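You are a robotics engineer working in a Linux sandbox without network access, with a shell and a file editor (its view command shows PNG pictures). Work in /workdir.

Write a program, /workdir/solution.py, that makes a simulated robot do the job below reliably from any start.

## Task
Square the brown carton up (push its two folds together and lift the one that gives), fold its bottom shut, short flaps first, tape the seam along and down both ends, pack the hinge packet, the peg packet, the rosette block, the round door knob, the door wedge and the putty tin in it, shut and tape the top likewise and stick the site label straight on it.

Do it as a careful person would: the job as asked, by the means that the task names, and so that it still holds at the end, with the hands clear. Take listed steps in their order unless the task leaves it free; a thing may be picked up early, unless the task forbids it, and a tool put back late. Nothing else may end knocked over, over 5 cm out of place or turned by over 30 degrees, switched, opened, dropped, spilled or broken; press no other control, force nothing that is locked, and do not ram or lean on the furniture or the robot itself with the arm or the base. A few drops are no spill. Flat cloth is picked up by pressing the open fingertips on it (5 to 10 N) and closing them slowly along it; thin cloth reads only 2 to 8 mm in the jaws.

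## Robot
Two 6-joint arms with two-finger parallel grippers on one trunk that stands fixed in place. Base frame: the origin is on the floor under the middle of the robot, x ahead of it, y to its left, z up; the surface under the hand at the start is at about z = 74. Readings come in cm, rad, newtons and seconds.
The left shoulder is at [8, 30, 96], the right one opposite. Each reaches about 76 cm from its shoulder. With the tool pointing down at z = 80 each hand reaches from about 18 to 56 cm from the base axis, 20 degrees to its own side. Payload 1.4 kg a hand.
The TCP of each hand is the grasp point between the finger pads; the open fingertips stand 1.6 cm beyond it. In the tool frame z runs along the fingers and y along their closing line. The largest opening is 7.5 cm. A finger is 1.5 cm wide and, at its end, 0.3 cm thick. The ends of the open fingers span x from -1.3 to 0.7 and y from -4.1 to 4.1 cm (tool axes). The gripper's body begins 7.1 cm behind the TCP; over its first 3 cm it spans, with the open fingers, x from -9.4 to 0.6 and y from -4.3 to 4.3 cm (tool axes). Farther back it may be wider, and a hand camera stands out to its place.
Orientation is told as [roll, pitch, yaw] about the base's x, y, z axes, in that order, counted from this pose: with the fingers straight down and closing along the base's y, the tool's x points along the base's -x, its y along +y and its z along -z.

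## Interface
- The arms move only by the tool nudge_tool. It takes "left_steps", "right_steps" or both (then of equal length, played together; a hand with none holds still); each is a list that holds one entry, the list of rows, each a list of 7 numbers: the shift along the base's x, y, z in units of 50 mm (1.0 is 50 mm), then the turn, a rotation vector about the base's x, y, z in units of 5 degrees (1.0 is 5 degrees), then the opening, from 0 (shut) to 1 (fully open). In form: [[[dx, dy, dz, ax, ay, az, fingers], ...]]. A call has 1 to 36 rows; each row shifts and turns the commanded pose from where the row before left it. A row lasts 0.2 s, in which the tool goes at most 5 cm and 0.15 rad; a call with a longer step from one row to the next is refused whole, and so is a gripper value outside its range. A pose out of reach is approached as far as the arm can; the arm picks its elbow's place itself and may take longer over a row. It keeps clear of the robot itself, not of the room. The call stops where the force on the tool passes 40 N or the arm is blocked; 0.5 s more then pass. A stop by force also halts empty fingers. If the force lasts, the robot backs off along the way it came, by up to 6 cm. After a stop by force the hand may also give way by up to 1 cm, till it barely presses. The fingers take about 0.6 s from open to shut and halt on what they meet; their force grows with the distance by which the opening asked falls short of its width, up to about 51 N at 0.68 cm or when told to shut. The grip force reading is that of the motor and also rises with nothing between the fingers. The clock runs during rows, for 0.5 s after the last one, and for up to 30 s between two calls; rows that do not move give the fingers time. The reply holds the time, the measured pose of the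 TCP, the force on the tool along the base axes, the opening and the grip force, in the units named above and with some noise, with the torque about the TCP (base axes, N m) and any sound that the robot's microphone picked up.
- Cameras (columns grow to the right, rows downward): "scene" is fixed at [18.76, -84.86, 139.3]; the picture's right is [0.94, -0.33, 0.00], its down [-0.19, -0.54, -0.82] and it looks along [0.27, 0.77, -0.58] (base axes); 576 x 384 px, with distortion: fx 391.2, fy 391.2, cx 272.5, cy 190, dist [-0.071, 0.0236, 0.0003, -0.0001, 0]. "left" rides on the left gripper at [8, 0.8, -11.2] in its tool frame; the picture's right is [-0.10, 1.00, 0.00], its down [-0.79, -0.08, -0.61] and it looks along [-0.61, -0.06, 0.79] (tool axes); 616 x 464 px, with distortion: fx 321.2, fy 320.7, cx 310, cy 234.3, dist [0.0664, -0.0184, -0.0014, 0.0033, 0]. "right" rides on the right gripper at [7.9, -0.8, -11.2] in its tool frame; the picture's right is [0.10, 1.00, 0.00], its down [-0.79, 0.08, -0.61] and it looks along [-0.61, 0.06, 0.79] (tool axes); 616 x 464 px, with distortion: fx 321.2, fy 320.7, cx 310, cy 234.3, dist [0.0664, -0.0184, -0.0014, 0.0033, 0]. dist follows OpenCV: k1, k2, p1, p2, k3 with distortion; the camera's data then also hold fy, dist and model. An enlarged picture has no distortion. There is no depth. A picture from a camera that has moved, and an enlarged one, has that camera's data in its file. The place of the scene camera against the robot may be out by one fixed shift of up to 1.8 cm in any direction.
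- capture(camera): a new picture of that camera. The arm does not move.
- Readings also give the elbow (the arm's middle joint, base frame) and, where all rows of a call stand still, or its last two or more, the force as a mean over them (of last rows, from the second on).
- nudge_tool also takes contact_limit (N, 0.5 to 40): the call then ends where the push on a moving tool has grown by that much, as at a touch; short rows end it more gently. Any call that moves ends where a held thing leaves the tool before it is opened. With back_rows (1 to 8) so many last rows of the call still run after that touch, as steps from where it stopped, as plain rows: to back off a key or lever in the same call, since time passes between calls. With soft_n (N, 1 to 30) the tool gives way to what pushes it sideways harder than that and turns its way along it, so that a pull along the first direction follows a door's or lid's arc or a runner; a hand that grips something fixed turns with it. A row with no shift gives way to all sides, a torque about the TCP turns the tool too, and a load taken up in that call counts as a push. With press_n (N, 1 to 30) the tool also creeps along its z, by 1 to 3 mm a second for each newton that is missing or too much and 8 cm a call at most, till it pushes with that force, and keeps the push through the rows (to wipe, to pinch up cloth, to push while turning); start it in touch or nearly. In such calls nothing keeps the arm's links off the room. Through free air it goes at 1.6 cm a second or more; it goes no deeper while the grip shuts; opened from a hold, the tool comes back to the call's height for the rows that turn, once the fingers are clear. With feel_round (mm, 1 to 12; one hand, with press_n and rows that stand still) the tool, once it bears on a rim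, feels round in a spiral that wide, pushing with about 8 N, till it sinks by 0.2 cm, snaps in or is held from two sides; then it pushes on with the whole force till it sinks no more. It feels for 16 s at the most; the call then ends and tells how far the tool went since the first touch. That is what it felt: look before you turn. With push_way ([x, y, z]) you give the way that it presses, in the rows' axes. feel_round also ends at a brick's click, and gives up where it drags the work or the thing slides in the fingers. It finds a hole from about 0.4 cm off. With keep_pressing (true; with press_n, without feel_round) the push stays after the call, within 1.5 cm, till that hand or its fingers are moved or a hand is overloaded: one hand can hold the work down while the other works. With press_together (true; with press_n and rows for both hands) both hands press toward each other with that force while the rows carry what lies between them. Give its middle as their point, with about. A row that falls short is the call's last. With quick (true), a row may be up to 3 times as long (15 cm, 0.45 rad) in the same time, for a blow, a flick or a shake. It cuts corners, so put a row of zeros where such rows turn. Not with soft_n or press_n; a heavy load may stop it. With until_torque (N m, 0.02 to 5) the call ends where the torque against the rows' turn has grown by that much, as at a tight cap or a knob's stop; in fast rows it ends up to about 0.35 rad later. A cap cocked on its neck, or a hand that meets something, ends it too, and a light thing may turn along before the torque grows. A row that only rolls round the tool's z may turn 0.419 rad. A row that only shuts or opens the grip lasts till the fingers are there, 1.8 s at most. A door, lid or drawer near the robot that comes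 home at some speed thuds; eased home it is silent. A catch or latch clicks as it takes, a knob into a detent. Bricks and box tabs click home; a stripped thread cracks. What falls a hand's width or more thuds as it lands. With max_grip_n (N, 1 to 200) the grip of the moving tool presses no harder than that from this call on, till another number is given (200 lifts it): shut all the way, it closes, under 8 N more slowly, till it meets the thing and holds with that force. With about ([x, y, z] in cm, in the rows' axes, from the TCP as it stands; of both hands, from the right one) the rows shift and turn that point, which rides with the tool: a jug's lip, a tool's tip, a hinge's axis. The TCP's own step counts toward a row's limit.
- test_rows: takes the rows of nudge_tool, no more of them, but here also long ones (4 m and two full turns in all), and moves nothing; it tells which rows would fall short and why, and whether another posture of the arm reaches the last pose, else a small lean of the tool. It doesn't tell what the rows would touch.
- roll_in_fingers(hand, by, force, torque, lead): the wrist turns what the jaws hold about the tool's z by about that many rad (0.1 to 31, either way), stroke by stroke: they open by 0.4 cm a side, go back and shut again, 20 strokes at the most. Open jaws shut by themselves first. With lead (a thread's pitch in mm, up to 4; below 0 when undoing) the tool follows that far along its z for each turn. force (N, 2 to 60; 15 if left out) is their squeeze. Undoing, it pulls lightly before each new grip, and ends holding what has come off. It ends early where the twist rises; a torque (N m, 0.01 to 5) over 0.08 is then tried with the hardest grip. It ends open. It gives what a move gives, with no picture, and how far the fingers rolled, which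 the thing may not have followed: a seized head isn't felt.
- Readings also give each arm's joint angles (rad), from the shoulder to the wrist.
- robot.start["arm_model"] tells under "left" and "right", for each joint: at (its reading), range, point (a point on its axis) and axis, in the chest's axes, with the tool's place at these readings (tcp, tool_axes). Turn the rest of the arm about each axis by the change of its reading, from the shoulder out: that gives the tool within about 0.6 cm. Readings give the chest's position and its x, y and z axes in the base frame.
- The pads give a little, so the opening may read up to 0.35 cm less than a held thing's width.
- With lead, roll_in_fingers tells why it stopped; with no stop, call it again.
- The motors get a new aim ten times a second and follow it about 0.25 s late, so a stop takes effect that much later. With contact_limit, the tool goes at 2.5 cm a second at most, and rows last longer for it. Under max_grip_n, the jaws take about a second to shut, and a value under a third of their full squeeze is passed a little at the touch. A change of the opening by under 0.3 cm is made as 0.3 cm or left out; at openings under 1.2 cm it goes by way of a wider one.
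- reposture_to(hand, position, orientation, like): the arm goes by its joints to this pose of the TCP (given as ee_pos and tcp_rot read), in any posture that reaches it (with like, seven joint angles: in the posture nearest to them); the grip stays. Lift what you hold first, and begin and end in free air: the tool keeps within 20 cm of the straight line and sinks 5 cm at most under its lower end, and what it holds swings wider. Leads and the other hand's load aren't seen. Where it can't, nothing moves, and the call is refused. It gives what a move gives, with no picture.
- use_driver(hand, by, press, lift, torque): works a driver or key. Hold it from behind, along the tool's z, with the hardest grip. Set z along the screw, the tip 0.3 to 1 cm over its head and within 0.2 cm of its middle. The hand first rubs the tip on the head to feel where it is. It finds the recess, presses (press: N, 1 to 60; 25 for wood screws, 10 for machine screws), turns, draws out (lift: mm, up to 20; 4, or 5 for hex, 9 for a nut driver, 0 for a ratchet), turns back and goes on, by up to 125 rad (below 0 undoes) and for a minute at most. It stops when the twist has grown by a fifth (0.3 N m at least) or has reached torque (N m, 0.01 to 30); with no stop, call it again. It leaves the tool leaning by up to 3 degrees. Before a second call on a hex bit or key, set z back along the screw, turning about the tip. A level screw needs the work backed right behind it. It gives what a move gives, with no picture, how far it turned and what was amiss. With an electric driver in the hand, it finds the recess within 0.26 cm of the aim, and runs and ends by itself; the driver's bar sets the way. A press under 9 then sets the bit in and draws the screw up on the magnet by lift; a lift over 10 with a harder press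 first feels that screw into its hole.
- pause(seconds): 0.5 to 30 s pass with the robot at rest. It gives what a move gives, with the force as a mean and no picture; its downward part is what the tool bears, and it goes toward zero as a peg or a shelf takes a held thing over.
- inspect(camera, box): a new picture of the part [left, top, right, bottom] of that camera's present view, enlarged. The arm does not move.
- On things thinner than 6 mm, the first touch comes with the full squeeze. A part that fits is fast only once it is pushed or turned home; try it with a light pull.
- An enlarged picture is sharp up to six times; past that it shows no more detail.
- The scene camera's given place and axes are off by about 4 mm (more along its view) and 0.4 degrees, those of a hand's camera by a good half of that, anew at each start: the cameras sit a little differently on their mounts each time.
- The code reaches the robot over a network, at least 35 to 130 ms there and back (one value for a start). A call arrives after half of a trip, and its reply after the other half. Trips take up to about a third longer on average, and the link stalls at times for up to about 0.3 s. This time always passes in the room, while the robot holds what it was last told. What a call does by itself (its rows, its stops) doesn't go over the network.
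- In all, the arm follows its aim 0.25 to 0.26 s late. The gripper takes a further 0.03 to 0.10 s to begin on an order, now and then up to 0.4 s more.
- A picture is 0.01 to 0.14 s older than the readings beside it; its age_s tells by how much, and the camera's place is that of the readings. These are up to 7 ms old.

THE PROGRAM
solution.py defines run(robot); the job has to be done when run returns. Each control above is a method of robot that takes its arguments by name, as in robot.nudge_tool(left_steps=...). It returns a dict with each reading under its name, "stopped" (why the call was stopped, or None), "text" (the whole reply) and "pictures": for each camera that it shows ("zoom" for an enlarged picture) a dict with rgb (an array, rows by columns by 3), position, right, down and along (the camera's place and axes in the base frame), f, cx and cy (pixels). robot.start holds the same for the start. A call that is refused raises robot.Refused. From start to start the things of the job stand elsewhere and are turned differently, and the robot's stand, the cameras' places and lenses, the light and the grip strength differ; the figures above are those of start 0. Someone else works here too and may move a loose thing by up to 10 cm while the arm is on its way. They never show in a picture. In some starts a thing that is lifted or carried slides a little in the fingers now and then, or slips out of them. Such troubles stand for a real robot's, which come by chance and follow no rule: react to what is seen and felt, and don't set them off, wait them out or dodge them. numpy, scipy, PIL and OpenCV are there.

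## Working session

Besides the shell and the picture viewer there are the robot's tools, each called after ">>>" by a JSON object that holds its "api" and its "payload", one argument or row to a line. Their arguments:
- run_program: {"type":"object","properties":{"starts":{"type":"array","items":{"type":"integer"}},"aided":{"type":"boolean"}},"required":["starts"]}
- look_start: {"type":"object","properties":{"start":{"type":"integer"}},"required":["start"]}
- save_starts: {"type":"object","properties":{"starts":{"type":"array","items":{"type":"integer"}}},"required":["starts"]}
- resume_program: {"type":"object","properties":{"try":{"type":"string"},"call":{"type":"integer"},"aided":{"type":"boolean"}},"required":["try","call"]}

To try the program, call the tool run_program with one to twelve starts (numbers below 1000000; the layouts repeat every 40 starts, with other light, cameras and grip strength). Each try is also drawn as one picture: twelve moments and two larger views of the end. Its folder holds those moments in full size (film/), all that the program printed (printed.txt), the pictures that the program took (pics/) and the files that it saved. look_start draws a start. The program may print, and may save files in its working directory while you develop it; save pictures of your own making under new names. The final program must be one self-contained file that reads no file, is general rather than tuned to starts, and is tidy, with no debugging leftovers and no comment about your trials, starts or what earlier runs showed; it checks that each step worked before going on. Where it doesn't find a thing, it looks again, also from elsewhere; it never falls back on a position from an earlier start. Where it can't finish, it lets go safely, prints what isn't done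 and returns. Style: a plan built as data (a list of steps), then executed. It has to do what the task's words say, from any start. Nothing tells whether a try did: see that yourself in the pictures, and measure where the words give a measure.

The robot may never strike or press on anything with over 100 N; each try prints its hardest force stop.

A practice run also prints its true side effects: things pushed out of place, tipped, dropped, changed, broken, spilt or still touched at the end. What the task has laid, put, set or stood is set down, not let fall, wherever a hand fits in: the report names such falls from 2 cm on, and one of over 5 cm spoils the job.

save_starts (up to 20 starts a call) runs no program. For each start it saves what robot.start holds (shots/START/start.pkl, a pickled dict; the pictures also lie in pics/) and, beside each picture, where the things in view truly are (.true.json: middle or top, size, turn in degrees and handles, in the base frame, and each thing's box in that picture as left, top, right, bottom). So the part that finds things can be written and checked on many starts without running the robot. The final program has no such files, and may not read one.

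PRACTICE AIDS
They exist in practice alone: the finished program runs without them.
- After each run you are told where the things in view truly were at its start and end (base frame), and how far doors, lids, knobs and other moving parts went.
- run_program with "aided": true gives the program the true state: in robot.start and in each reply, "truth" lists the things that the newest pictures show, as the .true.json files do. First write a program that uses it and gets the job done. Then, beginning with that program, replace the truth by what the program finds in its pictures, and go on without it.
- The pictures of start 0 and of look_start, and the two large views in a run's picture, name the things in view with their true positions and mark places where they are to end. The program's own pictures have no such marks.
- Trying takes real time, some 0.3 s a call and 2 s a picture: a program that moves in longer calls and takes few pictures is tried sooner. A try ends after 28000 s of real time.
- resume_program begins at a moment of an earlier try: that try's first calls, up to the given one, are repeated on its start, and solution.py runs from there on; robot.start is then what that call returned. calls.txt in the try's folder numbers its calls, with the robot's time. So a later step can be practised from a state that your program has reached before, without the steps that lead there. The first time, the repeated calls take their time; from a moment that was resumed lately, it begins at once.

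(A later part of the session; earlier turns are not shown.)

```bash
cd /workdir; cat src/g_tape.py src/y_mend.py src/z_plan.py; cat dev/aid.py
```

```text
# ---------------------------------------------------------------- the tape gun

ROLLER, HANDLE, ROLL = vec(14.15, -5.05, 0), vec(-7, -1.7, 0.1), vec(3.4, 0.8, 0)
REVERSED = rpy(0, 0, 180)
CAMERA_DROOP = 1.2
GUN = np.array([(u, -1.7, 0, 1.9) for u in (-13.8, -11, -8, -5)]
               + [(*(ROLL + 2.8 * turn(Z, angle) @ X), 3.0) for angle in range(0, 360, 60)]
               + [(10, -3, 0, 2.9), (14.15, -5, 1.5, 1.4), (14.15, -5, -1.5, 1.4)])


def hold_of(gun, grip, up=0.0):
    return gun.centre + gun.axes @ HANDLE + up * Z, gun.axes @ grip


def carrying_grip(home):
    """The fingers point the farther ahead, the farther away the gun belongs."""
    return rpy(0, np.interp(home.centre[0], [40, 52], [-12, -35]), 0)


def taping_place(bot):
    """A little to the right of the work place, as far as the feeder leaves room for the gun."""
    places = [vec(max(40, bot.known['work place'][0]), y, TABLE) for y in (-5, -4, -3, -2, -1)]
    return max(places, key=lambda place: min(4.0, bot.things['feeder'].distance(place + vec(0, -17.6, 9))))


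def parking_place(bot):
    """A free place where the gun lies across the right arm, so that the hand can take it either way round."""
    place = taping_place(bot)
    flat = bot.things['carton'].block()
    fixed = [bot.things['feeder'], Thing((30, 34, 27), place + 2 * Y)]
    lying = fixed + [Thing(flat.size + vec(0, 4, 0), middle, yaw) for middle, yaw in ((flat.centre, flat.yaw), (squaring_place(bot), flat.yaw / 2))]
    lying += [Thing((16, 12, 8), squaring_place(bot) - turn(Z, yaw) @ vec(3, 24, 0), yaw) for yaw in (flat.yaw, flat.yaw / 2)]
    choices = []
    for radius in range(18, 49, 2):
        for bearing in range(-80, 40, 4):
            for across in (-110, -100, -90, -80, -70, 70, 80, 90, 100, 110):
                axes = turn(Z, bearing + across)
                gun = Thing(SIZES['gun'], vec(6, -30, 0) + turn(Z, bearing) @ X * radius - axes @ HANDLE, bearing + across, name='gun')
                spheres = moved(GUN, gun.centre, axes)
                on_table = min(spheres[4:, 0].min() - bot.known['edges'][0], spheres[4:, 1].min() - bot.known['edges'][1])
                choices.append((min(room(spheres, lying), on_table + 1, 5.0), gun))
    best = (-np.inf, None)
    for free, gun in sorted(choices, key=lambda c: (-c[0], norm(c[1].centre - bot.things['gun'].centre))):
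        if free <= best[0]:
            break
        poses = [hold_of(gun, grip, up) for grip in (carrying_grip(bot.things['gun']), REVERSED) for up in (0, 8)]
        hands = [PLATFORM, fixed[0], Thing((17.4, 24.4, 19.2), place)]
        if reach('right', poses) > 0.08:
            free = min(free, *(1 + room(body('right', joints('right', *pose)[0], 5)[:-3], hands) for pose in poses))
            best = max(best, (free, gun), key=lambda choice: choice[0])
    require(best[0] > -1, 'there is no room to lay the tape gun by')
    note('park', best[0], best[1].centre, best[1].yaw)
    return best[1]


def hold_gun(bot, shift, axes):
    bot.known['gun in hand'] = shift, axes
    bot.right.hold('gun', moved(GUN, shift, axes), (4.2, shift + axes @ X), shift + axes @ ROLLER)


def take_gun(bot, grip):
    def plan():
        p, R = hold_of(bot.things['gun'], grip)
        return dict(right=(p - 5 * R[:, 2] + 2 * Z, R, 1)), p, R

    _, p, R = approach(bot, 'gun', plan)
    gun, arm = bot.things['gun'], bot.right
    bot.known['target'] = 'gun'
    bot.go('right', (p - 3.5 * R[:, 2], R, 0.8), settle=1)
    bot.go('right', (p,), step=1, settle=1)
    bot.go('right', (None, None, 0), rest=4)
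    require(1.5 < arm.opening < 2.9, 'the handle of the tape gun is not in the fingers')
    p, R = arm.pose()
    shift, axes = R.T @ (gun.centre - p), grip.T
    shift[1] = -(axes @ HANDLE)[1]
    hold_gun(bot, shift, axes)
    bot.known.setdefault('home of the gun', bot.things['gun'])
    del bot.things['gun']
    spy_gun(bot, 'taken')
    bot.go('right', (arm.aim[0] + 9 * Z,), step=2)


def gun_pose(bot, point, at, axes):
    """The tool pose that brings a point of the held gun to a place, with the gun's axes as given."""
    shift, held = bot.known['gun in hand']
    R = axes @ held.T
    return at - axes @ point - R @ shift, R


def lay_gun(bot, gun):
    p, R = gun_pose(bot, NONE, gun.centre, gun.axes)
    travel(bot, right=(p + 9 * Z, R, 0))
    bot.go('right', (p + 3 * Z,), settle=1)
    spy_gun(bot, 'over')
    bot.go('right', (p,), step=0.6, rest=1)
    bot.right.hold(None)
    bot.things['gun'] = gun
    bot.known['target'] = 'gun'
    bot.go('right', (None, None, 0.7), rest=3)
    bot.go('right', (p - 5 * R[:, 2] + 2 * Z,))
    spy_gun(bot, 'laid')


def gun_room(bot, gun, grip):
    """The room and reach, as one figure, that the hand has for taking the gun from a place or laying it there."""
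    poses = [hold_of(gun, grip, up) for up in (0, 8)]
    return min(20 * reach('right', poses), *(clearance(bot, 'right', pose, 6, blocks_of(bot, 'gun'), -1) for pose in poses))


def park_gun(bot):
    """Takes the gun from wherever it lies to its parking place."""
    gun = find(bot, 'gun', hands=['right'])
    if 'parking place' not in bot.known:
        bot.known['parking place'] = parking_place(bot)
    place = bot.known['parking place']
    options = [carrying_grip(gun)] + [rpy(roll, pitch, yaw) for roll in (0, 15, -15) for pitch in (-12, -35, 0, 20) for yaw in (0, 180)]
    take_gun(bot, max(options, key=lambda grip: min(0.5, gun_room(bot, gun, grip), gun_room(bot, place, grip))))
    lay_gun(bot, place)


def fetch_gun(bot, grip):
    """Takes the gun by a given grip; where it has come to lie badly for that, it is first parked anew."""
    gun = find(bot, 'gun', hands=['right'])
    if gun_room(bot, gun, grip) < 0 and norm(hold_of(gun, grip)[0] - hold_of(bot.known['parking place'], grip)[0]) > 3:
        park_gun(bot)
    take_gun(bot, grip)


def make_room_for_gun(bot):
    """Slides the carton to the left as far as the gun and the hand that holds it need."""
    home, box = bot.known['home of the gun'], find(bot, 'carton')
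    hand = body('right', joints('right', *hold_of(home, carrying_grip(home)))[0], 5.5)
    spheres = np.vstack([hand, moved(GUN, home.centre, home.axes)])
    shift = next(y for y in range(30) if room(spheres, [box.but(place=box.place + y * Y).block()]) > 3.5)
    if shift:
        swivel(bot, LONG, 0, box.yaw + 90, 0, box.place + (shift + 1) * Y)


def return_gun(bot):
    home = bot.known['home of the gun']
    fetch_gun(bot, carrying_grip(home))
    lay_gun(bot, home)
    gun = find(bot, 'gun', hands=['right'])
    require(norm(gun.centre - home.centre) < 4 and abs(wrap(gun.yaw - home.yaw)) < 20, 'the tape gun is not back in its place')


def hold_down(bot):
    """The left hand presses on both long flaps, near the left end of the seam."""
    box = bot.things['carton']
    R = end_on(box.axes[:, 1], 40)
    p = tip(box.centre + 8.5 * box.axes[:, 1] + (WALL + CARD) * Z, R)
    travel(bot, left=(p + 4 * Z, R, 0.65))
    bot.go('left', (p + Z,), (p,), (None, None, None, -16 * Z), step=1)


def rolling(bot, y, z, lean, push=NONE):
    """The waypoint with the gun's roller so far along the seam from its middle, and so high over it."""
    box = bot.things['carton']
    along = box.axes[:, 1]
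    u, v = along * sin(lean) - Z * cos(lean), -along * cos(lean) - Z * sin(lean)
    at = box.centre + y * along + (WALL + CARD + z) * Z
    return *gun_pose(bot, ROLLER, at, np.column_stack([u, v, np.cross(u, v)])), 0, push


def roller_at(bot):
    """How far beside the seam, along it from its middle and over it the readings put the roller."""
    box, (p, R) = bot.things['carton'], bot.right.pose()
    return (p + R @ bot.right.point - box.centre) @ box.axes - (WALL + CARD) * Z


def sight_roller(bot):
    """The left camera sees the gun's roller; that tells how the gun has shifted in the other hand."""
    view, (p, R), (shift, axes) = bot.look('left'), bot.right.pose(), bot.known['gun in hand']
    steps, (down, _, across) = np.arange(-60, 61) / 10, (R @ axes).T
    grid = p + R @ bot.right.point + steps[:, None, None] * down + steps[:, None] * across
    orange = likeness(tones(view.sample(view.rgb, grid)) - view.table, 'orange')
    orange = cv2.morphologyEx(np.float32(orange), cv2.MORPH_CLOSE, np.ones((15, 1)))
    pattern = np.pad(np.ones((25, 47), np.float32), ((0, 8), (8, 8)), constant_values=-1)
    match = cv2.matchTemplate(orange, pattern, cv2.TM_CCORR) / pattern.size
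    row, column = np.unravel_index(match.argmax(), match.shape)
    lower, aside = steps[row + 14] - CAMERA_DROOP, steps[column + 31]
    note('   sight', match.max(), lower, aside); spy_gun(bot, 'sight'); note(roller_at(bot))
    if match.max() > 0.4:
        F = turn(axes[:, 1], -np.degrees(aside / (ROLLER - HANDLE)[0]))
        hold_gun(bot, F @ shift + lower * axes[:, 0], F @ axes)


def start_tape(bot, aside):
    """Rolls up the right end wall, over the edge and on to the middle of the seam. True if the tape has stuck."""
    across, along, _ = bot.things['carton'].axes.T

    def roll(*stages, **options):
        ways = [rolling(bot, *stage) for stage in stages]
        bot.go('right', *[(p + aside * across, *rest) for p, *rest in ways], **options)
        spy_gun(bot, 'roll'); note(roller_at(bot))
        return roller_at(bot)

    roll((-15, -6.8, 8), step=1.5, settle=2)
    bot.heard = ''
    roll((-13.4, -6.8, 8), (-13.4, -6.4, 8, 7.5 * along), (-13.4, -2.4, 8, 7.5 * along), (-13.4, -1.6, 8, 3 * along),
         (-13.7, -0.8, 8), step=0.6)
    if 'rip' in bot.heard:
        bot.heard = ''
        roll((-13.6, 2, 5), (-10, 2.4, 0), step=0.8, settle=1)
        y = roll((-10, 1.2, 0), (-9.8, 1.2, 0, 1.5 * along - 8 * Z), (-1, 1.2, 0, along - 8 * Z), step=0.6)[1]
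        if abs(y + 1) < 3 and bot.heard.count('rip') > 1 and 'snap' not in bot.heard:
            return True
    _, y, z = roller_at(bot)
    roll((y, z, 5), (y - 2, z + 0.5, 5), (y - 2.5, 4, 5), (-16, 4, 8), step=1)
    return False


def lay_tape(bot):
    """Rolls a strip up the right end wall and along the whole seam; the left hand makes way once the tape holds."""
    along = bot.things['carton'].axes[:, 1]
    travel(bot, right=rolling(bot, -16, 4, 8)[:3])
    for aside in (0.3, 0.3, -1.2, 1.8):
        bot.go('right', rolling(bot, -15.5, 3.2, 8), settle=1)
        sight_roller(bot)
        if start_tape(bot, aside):
            break
    else:
        raise Trouble('the tape does not stick')
    p, R = bot.left.aim
    bot.go('left', (None, None, None, NONE), (p + 3 * Z,), step=1)
    bot.go('left', (p + 5 * Z + 10 * along,), *swing('left', (p + 5 * Z + 10 * along, R), posture('left', ASIDE), 3), step=4.5)
    stages = (10.5, 1.2, 5, along - 8 * Z), (11.7, 1.2, 8, along - 6 * Z), (13, 1.4, 10)
    bot.go('right', *[rolling(bot, *stage) for stage in stages], step=1)
    spy_gun(bot, 'end')
    bot.known['taped'] = True


def cut_tape(bot):
    """Lowers the roller beyond the far edge till the blade behind it meets the tape."""
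    for y, lean in ((14.6, 10), (15.6, 20), (14.2, 25)):
        for z in np.arange(-0.8, -5, -0.8):
            if not bot.heard.endswith('snap'):
                bot.go('right', *[rolling(bot, y, 1.5, lean)] * int(z > -1), rolling(bot, y, z, lean), step=0.6, rest=1)
                spy_gun(bot, 'cut')
        cut = bot.heard.endswith('snap')
        bot.go('right', rolling(bot, y, 2, lean), step=1)
        if cut:
            return bot.go('right', rolling(bot, 15, 5, 5), rolling(bot, -12, 7, 0), step=4)
    raise Trouble('the tape is not cut')


def taped(bot, views, points, across):
    """The share of the points in view on the carton at which a picture shows tape, which is less blue than the card beside it."""
    found, in_view = np.zeros((2, len(points)), bool)
    for view in views:
        spots = np.array([points + aside * across for aside in (-6, -0.4, 0.4, 6)])
        shown = (view.sample(view.free, spots) > 250).all(0)
        shown &= first_hit(view.eye, points, bot.things['carton'].shape()[0]) > 0.985
        blue = tones(view.sample(view.rgb, spots))[..., 2]
        found |= shown & (blue[[1, 2]].max(0) < blue[[0, 3]].mean(0) - 0.15)
        in_view |= shown
        note('   tape', view.camera, np.where(shown, (blue[[1, 2]].max(0) - blue[[0, 3]].mean(0)) * 100, 99).round().astype(int))
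    return found.sum() / max(in_view.sum(), len(points) / 2)


def lay_gun_by(bot):
    lay_gun(bot, bot.known['parking place'])


def check_strip(bot):
    """Looks whether the strip runs up the right end and along the seam."""
    box = find(bot, 'carton')
    views, (across, along, _) = bot.known['last views'], box.axes.T
    top = box.centre + (WALL + CARD) * Z
    end = top - (LONG + CARD) * along
    require(taped(bot, views, line(end - Z, end - 4 * Z, 6), across) > 0.8, 'the tape is not down the end of the carton', Doubt)
    require(taped(bot, views, line(end + along, top + 9 * along, 20), across) > 0.8, 'the tape is not along the seam', Doubt)


# ---------------------------------------------------------------- putting things right after trouble

def withdraw(bot, arm):
    """Takes the push off a hand and draws it back along its fingers, then upward till it is clear of all things."""
    (p, R), opening = arm.aim, max(arm.grip, 0.25) * (not arm.holds)
    way = [(p - 3 * R[:, 2] * (not arm.holds) + up * Z, R) for up in range(1, 25, 2)]
    way = [pose for pose in way if joints(arm.hand, *pose)[1] > -0.05]
    free = [clearance(bot, arm.hand, pose, 7.5 * opening, blocks_of(bot), -1) > 2 for pose in [(p, R), *way]]
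    bot.go(arm.hand, (None, None, opening, NONE), rest=2)
    if way and not free[0]:
        bot.go(arm.hand, *way[:(free + [True]).index(True)], step=1.5)


def let_go(bot, keep=None):
    """Sets down what the hands hold, but for one thing to keep, and takes them clear of the work."""
    bot.wait(1)
    for name, place in bot.lost.items():
        if name in SIZES:
            bot.things[name] = Thing((24, 24, 30) if name == 'gun' else (12, 12, 8), place, name=name)
    for arm in (bot.right, bot.left):
        if arm.holds in {'carton', 'label'} - {keep}:
            arm.hold(None)
        withdraw(bot, arm)
    if bot.right.holds == 'gun':
        lay_gun_by(bot)
    if bot.left.holds:
        set_down(bot, *bot.known['taken'])
    travel(bot, **{h: (*posture(h, REST), bot.arm[h].idle()) for h in HANDS})


def recover(bot):
    """Frees the hands, then finds out how the carton stands and where anything that has slipped out lies."""
    let_go(bot, keep='label')
    for name in list(bot.lost):
        if name in SIZES:
            require(search(bot, name, HANDS, 40), f'the {name} is not found')
        del bot.lost[name]
    if 'carton' in bot.things:
        box = bot.things['carton']
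        if box.upper[2] > 20 and not bot.known['taped']:
            bot.things['carton'] = box.but(upper=(90, 90, 48, 48))
        find(bot, 'carton', 'skew')


# ---------------------------------------------------------------- the plan

def always(bot):
    return True


def still_flat(bot):
    return bot.things['carton'].skew < -30 and lying(bot)


def lying(bot):
    return bot.things['carton'].pitch != 0


def closed_end_up(bot):
    return not lying(bot) and bot.things['carton'].lower[0] < 45


def short_flaps_up(bot):
    return min(bot.things['carton'].upper[:2]) < 80


def long_flaps_up(bot):
    return min(bot.things['carton'].upper[2:]) < 80


def unheld(bot):
    return not norm(bot.left.push)


def label_not_taken(bot):
    return 'label grip' not in bot.known


def label_not_laid(bot):
    return 'label' not in bot.known


def shut_and_tape(end, depth, hold):
    """The stages for one end of the carton; its short flaps are bent to `depth` degrees for `hold` seconds."""
    strip = [(long_flaps_up, fold_long_flaps), (unheld, set_straight), (unheld, hold_down), (always, fetch_gun, REVERSED),
             (always, lay_tape), (always, cut_tape), (always, lay_gun_by), (always, check_strip)]
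    return [(f'fold the {end} shut and tape its seam', [(short_flaps_up, fold_short_flaps, depth, hold), *strip]),
            ('turn the carton round', [(always, swap_ends)]),
            (f'tape the {end} down its other end', strip)]


# Each stage is an aim and its steps; each step is a condition, an action and the action's arguments.
PLAN = [
    ('calibrate the arms and cameras', [(always, calibrate)]),
    ('find the things', [(always, take_stock)]),
    ('lay the tape gun ready', [(always, park_gun)]),
    ('clear the work place', [(always, clear_work_place)]),
    ('square the carton up', [(still_flat, bring_carton), (still_flat, square_up), (lying, stand_up), (always, true_up)]),
    *shut_and_tape('bottom', 153, 3),
    ('turn the carton over', [(closed_end_up, lay_over), (lying, stand_up)]),
    *[(f'pack thing {number + 1} of {len(ITEMS)}', [(always, pack_one)]) for number in range(len(ITEMS))],
    *shut_and_tape('top', 138, 30),
    ('put the tape gun back', [(always, make_room_for_gun), (always, return_gun)]),
    ('stick the label on', [(label_not_taken, take_label), (label_not_laid, lay_label), (always, press_label)]),
]
ATTEMPTS = 4


def carry_out(bot, aim, steps):
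    """Runs a stage; after trouble it puts things right and begins anew. Returns the trouble that remains, if any."""
    trouble = None
    for _ in range(ATTEMPTS):
        try:
            if trouble:
                print(f'Trying again to {aim}: {trouble}.')
                recover(bot)
            for condition, action, *arguments in steps:
                if condition(bot):
                    bot.known['carton before'] = bot.things.get('carton')
                    action(bot, *arguments)
            return None
        except (Trouble, bot.robot.Refused) as error:
            trouble = error
    return trouble


def run(robot):
    bot, undone = Bot(robot), []
    for number, (aim, steps) in enumerate(PLAN):
        trouble = carry_out(bot, aim, steps)
        if trouble:
            undone.append(f'{aim} ({trouble})')
            if not isinstance(trouble, Doubt):
                undone += [later for later, _ in PLAN[number + 1:]]
                break
    try:
        let_go(bot)
    except (Trouble, robot.Refused) as trouble:
        undone.append(f'take the hands clear ({trouble})')
    print('Not done: ' + '; '.join(undone) + '.' if undone else 'The carton is packed, taped and labelled.')


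# ================================================================ DEV ONLY
import builtins, copy, glob, pickle, time, traceback
np.set_printoptions(precision=2, suppress=True, linewidth=170, legacy='1.25')
DRY = globals().get('DRY', False)
LOG = open('log.txt', 'w'); LAG = open('lag.txt', 'w')
import sys, types
SOL = sys.modules['sol'] = types.ModuleType('sol')
for _c in (Thing, Carton, Label): _c.__module__ = 'sol'; setattr(SOL, _c.__name__, _c)
def note(*a):
    builtins.print(*[round(float(v), 2) if isinstance(v, (float, np.floating)) else v for v in a], file=LOG, flush=True)
class Proxy:
    def __init__(s, robot):
        s.robot, s.start, s.Refused = robot, robot.start, robot.Refused
        s.truth, s.fresh, s.calls, s.last, s.t, s.reply = {}, {}, 0, 0, robot.start['t'], robot.start
        s.take(robot.start)
    def take(s, r):
        if r.get('truth'):
            s.fresh = {t['name']: t for t in r['truth']}; s.truth.update(s.fresh)
        if 'left_ee_pos' in r:
            s.t, s.last, s.reply = r['t'], s.calls, r
            odd = [l for l in r['text'].split('\n') if l and not l.startswith(('t:', 'left_', 'right_', 'chest', 'stops so far', 'left joints allow', 'right joints allow'))]
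            if odd: note('   !! t=%.0f' % s.t, ' | '.join(odd)[:240], '||', r['stopped'] or '')
        return r
    def __getattr__(s, name):
        def call(**k):
            try: r = getattr(s.robot, name)(**k)
            except s.Refused as e: note('   !! REFUSED', name, str(e)[:200]); raise
            s.calls += 1
            return s.take(r)
        return call
VIEWS = []
class DevBot(Bot):
    def look(b, camera):
        v = Bot.look(b, camera)
        v.truth, v.t, v.tag, v.sum = b.robot.fresh, b.robot.t, b.known.get('tag'), int(v.rgb.sum())
        VIEWS.append(v)
        for old in VIEWS[22:-8]: old.maps = {}
        return v
    def send(b, goals):
        b.goal = {h: g[-1] for h, g in goals.items()}
        return Bot.send(b, goals)
    def take(b, reply):
        Bot.take(b, reply)
        for h, (p, R, _) in getattr(b, 'goal', {}).items() if not DRY else ():
            a = b.arm[h]; d, r = norm(p - a.read_at[0]), np.degrees(norm(rotvec(R @ a.read_at[1].T)))
            if d > 2.5 or r > 6 or reply['stopped']: builtins.print(b.robot.calls, f"t={reply['t']:.1f}", b.known.get('tag'), h, f'dp={d:.1f} dR={r:.1f}', np.degrees(joints(h, p, R)[0] - joints(h, *a.read_at)[0]).round(1), np.degrees(joints(h, p, R)[0]).round(), reply[h + '_contact_force'], (reply['stopped'] or '')[:60], file=LAG, flush=True)
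        return reply
    def solve(b, hand, p, R, opening):
        if DRY: DRY(b, hand, p, R, opening)
        return Bot.solve(b, hand, p, R, opening) if not DRY else joints(hand, p, R)[0]
def show(b, tag='', hands=HANDS):
    if DRY: return
    for h in hands:
        a = b.arm[h]; p, R = a.pose(); r = b.robot.reply
        note(f"[{tag}] t={b.robot.t:.0f} {h[0]} p={p.round(1)} dp={(p - a.aim[0]).round(1)} dR={np.degrees(rotvec(R @ a.aim[1].T)).round(0)} P={a.felt().round(1)} op={a.opening} q={np.degrees(a.angles()).round().astype(int)} lag={np.degrees(joints(h, *a.sent)[0] + a.offset - a.angles()).round().astype(int)}")
def light(v):
    w = copy.copy(v); w.rgb = w.free = w.maps = None; w.shape = v.rgb.shape if v.rgb is not None else v.shape
    return w.__dict__
class Stop(BaseException): pass
def dev_play(robot, plan, attempts=3):
    global ATTEMPTS, recover
    ATTEMPTS = attempts
    P = Proxy(robot); b = DevBot(P); first = [0]; snaps = {}
    if P.t > .2:
        found = [(abs(t - P.t) + sum(norm(v['at'][h] - b.arm[h].read_at[0]) for h in HANDS), -i, t, f)
                 for i, f in enumerate(sorted(glob.glob('/workdir/runs/*/index.pkl'))) for t, v in pickle.load(open(f, 'rb')).items()]
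        gap, _, t, f = min(found); S = pickle.load(open(f.replace('index', 'state'), 'rb'))[t]
        note('resumed', f, t, gap, S['name'])
        for h in HANDS: b.arm[h].__dict__.update(S['arms'][h])
        b.known, first[0], P.calls, P.truth = S['known'], S['k'] + 1, S['call'], {**S['truth'], **P.truth}
        b.things, b.lost = S['things'], S.get('lost', {})
        first[0] = globals().get('FIRST', first[0]); b.known['mend'] = S['name'].startswith('FAILED')
    def snap(k, name):
        known = {n: v for n, v in b.known.items() if n not in ('survey', 'last views')}
        snaps[P.t] = copy.deepcopy(dict(at={h: b.arm[h].read_at[0] for h in HANDS}, arms={h: b.arm[h].__dict__ for h in HANDS}, known=known, things=b.things, lost=b.lost, k=k, name=name, call=P.last, truth=P.truth))
    def wrap_step(k, step, k0):
        def action(b, *args):
            b.known['tag'] = step.__name__; t0 = time.process_time(); first[0] = 0
            try: step(b, *args)
            except Exception as e:
                note('FAILED in', k, step.__name__, 't=%.0f call=%d' % (P.t, P.last), repr(e), '' if isinstance(e, Trouble) else traceback.format_exc()[-600:], '|', ' < '.join(f'{f.name}:{f.lineno}' for f in traceback.extract_tb(e.__traceback__)[:0:-1]))
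                if DRY: builtins.print('FAILED in', step.__name__, traceback.format_exc()[-700:] if not isinstance(e, Trouble) else e); raise Stop
                snap(k0[0] - 1, 'FAILED ' + step.__name__); show(b, 'fail'); P.capture(camera='scene')
                if not isinstance(e, (Trouble, P.Refused)) or P.t > globals().get('LIMIT', 3000): raise Stop
                raise
            note(f'== {k} {step.__name__} t={P.t:.1f} call={P.last} cpu={time.process_time() - t0:.0f}')
            if DRY: DRY(b, None, step.__name__)
            elif k >= 0: snap(k, step.__name__)
        return action
    k, k0, plain = 0, [0], recover; recover = wrap_step(-1, plain, k0)
    try:
        for aim, steps in plan:
            k0[0] = k; wrapped = [((lambda b, c=c, i=k + i: i >= first[0] and c(b)), wrap_step(k + i, a, k0), *args) for i, (c, a, *args) in enumerate(steps)]
            k += len(steps)
            if k <= first[0]: continue
            if b.known.pop('mend', False): wrapped.insert(0, (lambda b, once=[1]: once and once.pop(), recover))
            trouble = carry_out(b, aim, wrapped)
            if trouble:
                note('GAVE UP', aim, repr(trouble))
                if not isinstance(trouble, Doubt): break
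        else: wrap_step(k, let_go, k0)(b); note('ALL DONE')
    except (Stop, Trouble): pass
    recover = plain
    if not DRY:
        pickle.dump(snaps, open('state.pkl', 'wb')); pickle.dump({t: dict(at=v['at']) for t, v in snaps.items()}, open('index.pkl', 'wb'))
        pickle.dump(dict(views=[light(v) for v in VIEWS], truth=P.truth, offset={h: b.arm[h].offset for h in HANDS}), open('views.pkl', 'wb'))
```

```bash
cd /workdir; cat src/h_pack.py src/i_label.py; sed -n 112,128p src/d_see.py
```

```text
# ---------------------------------------------------------------- packing

# Where each thing goes, across and along the carton, what it lies on, and how far it is slid along to get there.
# The short flaps must be able to dip in.
SLOTS = {'hinge packet': (-3.1, 0.8, None, 0), 'peg packet': (3.1, 0.7, None, 1.0),
         'rosette block': (-2.9, -7.5, None, 0), 'door wedge': (3.3, -7.9, None, 1.7),
         'round door knob': (3.1, 0, 'peg packet', 0), 'putty tin': (-3.1, 0, 'hinge packet', 0)}
BOTTOM_LAYER = [name for name, slot in SLOTS.items() if not slot[2]]
AFTER = {'peg packet': ['door wedge'], 'round door knob': BOTTOM_LAYER, 'putty tin': BOTTOM_LAYER}


def holding(thing, grip, up=0.0, twist=0.0):
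    """The tool pose for a grip (turn against the thing, lean, how far short of its middle) on a thing."""
    yaw, lean, short = grip
    F = turn(Z, thing.yaw + yaw + twist)
    R = F @ rpy(0, -lean)
    pads = level(thing.centre, thing.foot + up + 0.5 + 1.0 * cos(lean) + 0.7 * sin(abs(lean))) - short * F @ X
    return pads - 0.6 * R[:, 2], R


def grips(thing):
    """All grips across a thing, those nearest to its middle first."""
    period, spare = min(TURNS[thing.name], 180) or 15, (thing.size[0] / 2 - 1.3) * bool(TURNS[thing.name])
    found = []
    for yaw in range(0, 360, period):
        heavy = 1.4 * cos(yaw) * (thing.name == 'door wedge')
        found += [(abs(short - heavy) + abs(lean - 20) / 15, (yaw, lean, short)) for lean in range(0, 51, 5)
                  for short in np.arange(-4, 5) * 0.65 if abs(short) <= spare and abs(short - heavy) < 2.7]
    return [grip for _, grip in sorted(found)]


def free_grip(bot, thing, grip, twist=0.0, spare=0.5):
    """Whether the open hand can come down on a thing, with room to spare."""
    blocks = blocks_of(bot, thing.name)
    poses = [holding(thing, grip, up, twist) for up in (0, 6)]
    beyond = [(p + 1.5 * spare * unit(p - vec(6, 30, 96)), R) for p, R in poses]
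    return reach('left', poses + beyond) > spare / 8 and all(clearance(bot, 'left', pose, 7.5, blocks) > spare for pose in poses)


def way_in(box, name, grip):
    """The poses by which the hand lowers a thing into its slot, leaning a little away from the nearer wall."""
    across, along, under, slide = SLOTS[name]
    foot = TABLE + 2 * CARD + (ITEMS[under][2] if under else 0)
    slot = Thing(ITEMS[name], box.place + box.axes @ vec(across, along, 0), box.yaw - 90 - grip[0], foot, name)
    p, R = holding(slot, grip)
    rise, tilt, way = TABLE + 21 - foot, -9 if across > 0 else 6, []
    for up in (*line(rise, 2.8, 7), *[0.4] * bool(slide), 0):
        inward, tilted = (np.interp(up, [2, 9, rise], values) for values in ([0, across - 1.5, across - 1], [tilt, -10, -22]))
        way.append((p + box.axes @ vec(-inward, slide * bool(up), up), turn(box.axes[:, 1], tilted) @ R))
    return way, slot


def walls_of(box):
    u, v = line(0, 1, 24)[:, None, None], line(0, 1, 11)[:, None]
    return balls(np.vstack([(a + (b - a) * u + (d - a) * v).reshape(-1, 3) for a, b, _, d in box.panels()[:8]]), CARD / 2)


def packing_grips(box, thing):
    """The grips with which the hand fits into the open carton, down to the thing's slot."""
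    walls = walls_of(box)

    @cache
    def room_for(lean, short):
        way = way_in(box, thing.name, (0, lean, short))[0]
        hands = [body('left', joints('left', *pose)[0], thing.size[1] + 0.9) for pose in way]
        return min(20 * reach('left', way), *(gap(hand, walls) for hand in hands)) if hands[-1][36, 1] < box.place[1] + LONG else -9

    enough = min(0.45, max(room_for(*grip[1:]) for grip in grips(thing)) - 0.2)
    return [grip for grip in grips(thing) if room_for(*grip[1:]) > enough]


def require_hold(bot, name):
    require(abs(bot.left.opening - ITEMS[name][1] + 0.15) < 0.6, f'the {name} is not in the fingers')


def take(bot, name, grip, twist=0.0):
    """Grips a thing with the left hand and lifts it."""
    def plan():
        thing = bot.things[name]
        require(free_grip(bot, thing, grip, twist, 0.05), f'the {name} cannot be taken as it lies now', Shifted)
        return dict(left=(*holding(thing, grip, 6, twist), 1)), thing

    _, thing = approach(bot, name, plan)
    bot.known['target'] = name
    bot.go('left', holding(thing, grip, 3, twist), settle=2)
    bot.go('left', holding(thing, grip, 0, twist), step=1, settle=1)
    show(bot, 'low', ['left'])
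    bot.go('left', (None, None, 0), rest=4)
    spy_item(bot, name, 'shut', thing)
    require_hold(bot, name)
    p, R = holding(thing, grip)
    ends = [(thing.centre + thing.axes @ X * end * (thing.size[0] - thing.size[1]) / 2 - p) @ R for end in (-1, 1)]
    bot.left.hold(name, balls(ends, thing.size[1] / 2))
    bot.known['taken'] = grip, thing.varied([0, 0, twist])
    del bot.things[name]
    bot.go('left', holding(thing, grip, 6, twist), step=2)


def release(bot, name):
    bot.left.hold(None)
    bot.go('left', (None, None, (ITEMS[name][1] + 0.9) / 7.5), rest=3)


def set_down(bot, grip, place):
    travel(bot, left=(*holding(place, grip, 6), 0))
    bot.go('left', holding(place, grip, 2), settle=2)
    bot.go('left', holding(place, grip, 0), step=0.6, settle=1)
    spy_item(bot, place.name, 'down', place)
    release(bot, place.name)
    bot.things[place.name] = place
    bot.go('left', holding(place, grip, 6))


def set_by(bot, name, grip, twist):
    """Moves a thing to the nearest place that is out of the way and from which it can be packed."""
    thing, (front, _, left) = bot.things[name], bot.known['edges']
    box = Carton(bot.known['work place'], 0, lower=[90] * 4) if lying(bot) else bot.things['carton']
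    wanted, blocks = packing_grips(box, thing), blocks_of(bot, name) + [work_room(bot)]
    places = [Thing(thing.size, vec(6, 30, 0) + turn(Z, bearing) @ X * radius, bearing + angle - grip[0], name=name)
              for radius in range(24, 50, 2) for bearing in range(-10, 61, 5) for angle in (0, 30, -30)]
    places = [place for place in places if place.centre[0] > front + 5 and place.centre[1] < left - 7
              and norm(place.centre - thing.centre) > 2]
    places.sort(key=lambda place: norm(place.centre - thing.centre) - 10 * min(7.5, room(balls([place.centre], 0), blocks)))
    for place in places:
        if free_grip(bot, place, grip, spare=1.0) and any(free_grip(bot, place, later, spare=1.1) for later in wanted[:12]):
            break
    else:
        raise Trouble(f'there is no room to set the {name} by')
    note('set by', name, grip, twist, place.centre, place.yaw)
    take(bot, name, grip, twist)
    set_down(bot, grip, place)


def work_room(bot):
    return Thing((34, 40, 20), bot.known['work place'])


def put_in(bot, name, grip):
    """Takes a thing and sets it down in its slot."""
    def plan():
        way = way_in(bot.things['carton'], name, grip)[0]
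        return dict(left=(*way[0], 0), right=(*bot.right.aim, 1)), way

    note('put in', name, grip)
    take(bot, name, grip)
    _, way = approach(bot, 'carton', plan)
    bot.go('left', *way[:7], step=2, settle=2)
    spy_item(bot, name, 'above', way_in(bot.things['carton'], name, grip)[1])
    bot.go('left', *way[7:], step=0.6, rest=1)
    spy_item(bot, name, 'down', way_in(bot.things['carton'], name, grip)[1]); show(bot, 'down', ['left'])
    release(bot, name)
    bot.go('left', (way[-1][0] + 2.5 * Z,), *way[5::-1], step=2)
    spy_item(bot, name, 'in', way_in(bot.things['carton'], name, grip)[1]); spy(bot, 'in')


def any_grip(bot, thing):
    """A grip and a twist against it with which the thing can be taken at all, if there is one."""
    return next(((grip, twist) for twist in (0, 15, -15, 25, -25) for grip in grips(thing) if free_grip(bot, thing, grip, twist)), None)


def drag(bot, name):
    """Draws a thing that is too far off for a grip toward the arm, with two fingertips pressed on its top."""
    def plan():
        thing, blocks = bot.things[name], blocks_of(bot, name)
        bearing = heading(thing.centre - vec(6, 30, 0))
        top = thing.centre + 0.6 * turn(Z, bearing) @ X - 1.4 * thing.axes[:, 0] * (name == 'door wedge')
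        top[2] = TABLE + min(thing.size[2], 2.2) + 0.8 * (thing.size[2] > 3)
        R = first_in_reach('left', [rpy(0, -lean, bearing) for lean in range(20, 75, 5)], lambda R: [(tip(top + up * Z, R), R) for up in (0, 5)])
        shift = max((-10 * turn(Z, bearing + aside) @ X for aside in (0, 20, -20, 40, -40, 60, -60)),
                    key=lambda shift: min(6.5, room(balls(thing.centre + line(0.3 * shift, shift, 6), 0), blocks)))
        return dict(left=(tip(top + 5 * Z, R), R, 1)), tip(top, R), shift

    _, p, shift = approach(bot, name, plan)
    bot.known['target'] = name
    bot.go('left', (p + 2 * Z, None, 0.25), settle=1)
    bot.go('left', (p,), (p, None, None, -4 * Z), (p + shift,), step=0.8, rest=1)
    bot.go('left', (None, None, None, NONE), (p + shift + 5 * Z,), step=1.5)
    bot.things[name] = bot.things[name].varied([*shift[:2], 0])
    find(bot, name, hands=['left'])


def bring_nearer(bot, things):
    """Makes one of the things easier to take: sets it by, or drags the nearest one where none can be gripped."""
    for thing in things:
        grip = any_grip(bot, thing)
        if grip:
            return set_by(bot, thing.name, *grip)
    drag(bot, things[0].name)


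def clear_work_place(bot):
    """Sets by what lies where the carton is to be made up."""
    for name in [*ITEMS] * 4:
        if work_room(bot).distance(bot.things[name].centre) < 0:
            with suppress(Shifted):
                bring_nearer(bot, [bot.things[name]])


def pack_one(bot):
    """Packs the nearest thing whose turn it is. Where none can be taken as it lies, one is first brought nearer."""
    for _ in range(8):
        waiting = [bot.things[name] for name in ITEMS if name in bot.things]
        due = [thing for thing in waiting if not any(name in bot.things for name in AFTER.get(thing.name, ()))]
        due.sort(key=lambda thing: norm(thing.centre - vec(6, 30, TABLE)))
        with suppress(Shifted):
            for thing in due:
                for grip in packing_grips(bot.things['carton'], thing):
                    if free_grip(bot, thing, grip):
                        return put_in(bot, thing.name, grip)
            bring_nearer(bot, due)
    raise Trouble('the things cannot be brought within reach')


# ---------------------------------------------------------------- the label

class Label:
    """The label, running from one end along a heading; it slopes down by an angle, and by its curl more at the far end."""

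    def __init__(self, end, yaw, slope=0.0, curl=0.0):
        self.end, self.yaw, self.slope, self.curl = end, yaw, slope, curl
        angles = slope + curl * vec(0, 0.55, 0.85, 1)[:, None]
        self.spine = end + np.cumsum([NONE, *(2.85 * (cos(angles) * (turn(Z, yaw) @ X) - sin(angles) * Z))], 0)
        self.centre = self.spine[2]

    def varied(self, change):
        end = self.end + vec(*change[:2], 0) + change[4] / 10 * unit(self.spine[1] - self.end)
        return Label(end, self.yaw + change[2], self.slope + change[3], self.curl)

    def shape(self):
        left, right = (self.spine + side * turn(Z, self.yaw) @ Y for side in (3.8, -3.8))
        rim = np.vstack([left, right[::-1]])
        return np.stack([left[:-1], left[1:], right[1:], right[:-1]], 1), np.stack([rim, np.roll(rim, -1, 0)], 1), np.array(['white'] * 4)


def label_grip(yaw, tilt, aside):
    """Tool axes for holding the end of a label that runs along a heading, with that end bent up by the tilt."""
    F = turn(Z, yaw) @ turn(Y, tilt)
    return frame(F @ vec(cos(aside), sin(aside), 0), F @ Z)


def lower_tip(p, R, opening):
    """The waypoint with the tip of the lower finger at p."""
    return tip(p + opening / 2 * R[:, 1], R), R, opening / 7.5


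def held_label(tips, yaw, tilt):
    return Label(tips - 1.8 * turn(Z, yaw) @ turn(Y, tilt) @ X, yaw, tilt, 18)


def take_label(bot):
    """Slips a finger under the end of the label that stands out from the feeder, pinches it and peels the label off."""
    def stages(tilt, aside, depth=0.8):
        ahead, R = feeder.axes[:, 0], label_grip(feeder.yaw, tilt, aside)
        end = level(feeder.centre - 6.7 * ahead, TABLE + 7.5)
        below = (1.5 * sin(tilt) + depth * cos(tilt)) * Z
        offsets = -1.5 * ahead - below, 1.5 * cos(tilt) * ahead - below, 1.5 * ahead + 0.2 * Z
        return [lower_tip(end + offset, R, (2.1 + depth) / cos(tilt)) for offset in offsets]

    def merit(grip):
        return min(2.0, *(clearance(bot, 'right', (p, R), 7.5 * opening, blocks_of(bot, 'feeder')) for p, R, opening in stages(*grip)))

    for depth in (0.8, 1.4):
        feeder = find(bot, 'feeder', hands=['right'])
        tilt, aside = max([(tilt, aside) for tilt in range(25, 70, 5) for aside in (0, 15)], key=merit)
        way, ahead = stages(tilt, aside, depth), feeder.axes[:, 0]
        p, R, opening = way[-1]
        travel(bot, right=(way[0][0] + 4 * Z, R, way[0][2]))
        bot.known['target'] = 'feeder'
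        bot.go('right', way[0], step=1.5, settle=2)
        spy_label(bot, 'before')
        bot.go('right', *way[1:], step=0.5, rest=1)
        spy_label(bot, 'under')
        bot.go('right', *[(p - 3.75 * opening * share * R[:, 1], R, opening * (1 - share)) for share in (0.25, 0.5, 0.75, 1)], rest=3)
        spy_label(bot, 'pinched')
        if bot.right.opening > 0.005:
            break
        bot.go('right', way[-1], (p - 4 * ahead + 2 * Z,), step=0.8)
    else:
        raise Trouble('the label is not in the fingers')
    p = bot.right.aim[0]
    bot.go('right', (p + 3.6 * ahead + 7.7 * Z,), (p + 3.6 * ahead + 14 * Z,), step=0.8)
    spy_label(bot, 'off')
    rim = held_label(p + 1.6 * R[:, 2], feeder.yaw, tilt).shape()[1][:, 0]
    bot.right.hold('label', balls((rim - p) @ R, 1.5))
    bot.known['label grip'] = aside


def sight_label(bot, expected, spread):
    """Fits the label and the carton to the same pictures, from the left end; returns both."""
    views, poses = [], [eyeing(expected.centre, expected.yaw - 180 + aside, slope, distance)
                        for aside in (0, 15, 30) for slope, distance in ((48, 32), (58, 30), (40, 36))]
    for pose in sorted(poses, key=lambda pose: -min(0.02, reach('left', [pose])))[:3]:
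        travel(bot, left=(*pose, 1))
        views.append(bot.look('left'))
        label, merit = fit(expected, views, spread)
        box, shown = fit(bot.things['carton'], views, [1, 1, 3], [label])
        note('   label', merit, merit.parts, (label.end - expected.end).round(1), label.yaw - expected.yaw, label.slope - expected.slope, '| box', shown, shown.parts, box.place - bot.things['carton'].place, box.yaw - bot.things['carton'].yaw)
        if merit > 0:
            return label, box if shown > 0 else bot.things['carton']
    raise Trouble('the label is not where it should be')


def over_label(label, distance, opening, up, push=0.0):
    """The waypoint with the left fingertips over a flat label, so far from its right end."""
    along = turn(Z, label.yaw) @ X
    R = end_on(along, 25)
    return tip(label.end + distance * along + up * Z, R), R, opening / 7.5, -push * Z


def dab(bot, label, distances, opening):
    """Presses the label down spot by spot: fingertips do not slide on it."""
    travel(bot, left=over_label(label, distances[0], opening, 3)[:3])
    bot.go('left', *[over_label(label, distance, opening, up, push) for distance in distances
                     for up, push in ((1.4, 0), (0, 0), (0, 10), (0, 10), (0, 0), (1.4, 0))], step=1.4)


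def label_place(box):
    return Label(box.centre + (WALL + CARD) * Z - box.axes @ vec(3.9, 5.7, 0), box.yaw + 90)


def lay_label(bot):
    """Lays the label on the near half of the top, free end first. The left fingers hold it while the right ones
    draw off its glue."""
    require(bot.right.holds, 'the label is lost')
    goal = label_place(find(bot, 'carton', hands=['left']))
    R, label = label_grip(goal.yaw, 35, bot.known['label grip']), held_label(NONE, goal.yaw, 35)
    travel(bot, right=(tip(goal.spine[-1] - label.spine[-1] + 2.8 * Z, R), R, 0))
    bot.go('right', bot.right.aim, settle=2)
    tips = bot.right.tips()
    label, box = sight_label(bot, held_label(tips, goal.yaw, 35), [1, 0.3, 5, 4, 10])
    spy_label(bot, 'hover')
    goal = label_place(box)
    F, along = turn(Z, goal.yaw - label.yaw), box.axes[:, 1]
    R, start = F @ R, goal.spine[-1] + F @ (tips - label.spine[-1])
    bot.go('right', (tip(start + 1.8 * Z, R), R), settle=2)
    spy_label(bot, 'over')
    foot = level(start, goal.end[2]) + (goal.spine[-1] - start) @ along * along
    angles = line(np.degrees(np.arcsin(unit(start - foot)[2])), 4, 6)
    way = [foot + norm(start - foot) * (sin(angle) * Z - cos(angle) * along) for angle in angles]
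    bot.go('right', *[(tip(p, R),) for p in way], step=0.5, rest=1)
    spy_label(bot, 'laid')
    dab(bot, goal, (10.2, 8.5, 6.8, 5), 5.5)
    bot.go('left', over_label(goal, 5, 5.5, 0), over_label(goal, 5, 5.5, 0, 12), step=1)
    bot.right.hold(None)
    bot.known['label'] = goal
    bot.go('right', lower_tip(way[-1], R, 1.4), rest=3)
    bot.go('right', lower_tip(way[-1] - 5 * along, R, 1.4), step=0.5)
    spy_label(bot, 'drawn')
    bot.move([over_label(goal, 5, 5.5, 0), over_label(goal, 5, 5.5, 3)], [lower_tip(way[-1] - 9 * along + 6 * Z, R, 1.4)], step=1.5)


def press_label(bot):
    """Presses the whole label down, then looks whether it lies flat and straight on the top."""
    label, _ = sight_label(bot, bot.known['label'], [1.5, 1.5, 5])
    dab(bot, label, (10.7, 3.5, 2.1, 0.7), 5.5)
    dab(bot, label, line(0.7, 10.7, 7), 1.8)
    spy_label(bot, 'done')
    label, box = sight_label(bot, label, [1, 1, 4])
    require(abs(wrap(label.yaw - box.yaw - 90)) < 6, 'the label is not straight', Doubt)
    require(box.block().distance(label.shape()[1][:, 0]).max() < 0.3, 'the label is not wholly on the carton', Doubt)
    """Finds the edges of the table and all things of the job."""
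    survey = Survey(bot.known['survey'])
    edges = bot.known['edges'] = survey.edges()
    bot.known['work place'] = vec(np.clip(edges[0] + 11, 39, 45), 0, TABLE)
    for name in ('carton', 'gun', 'feeder', *ITEMS):
        bot.things.pop(name, None)
        for shift in (0, -12, 10):
            survey = Survey(survey.views + look_round(bot, HANDS, shift)) if shift else survey
            thing, merit = survey.seek(name, others_than(bot, name), edges)
            seen(bot, name, thing, merit)
            if merit > 0:
                break
        require(merit > FAINT, f'the {name} is not found')
        bot.things[name] = thing


def play_of(box, bends):
```

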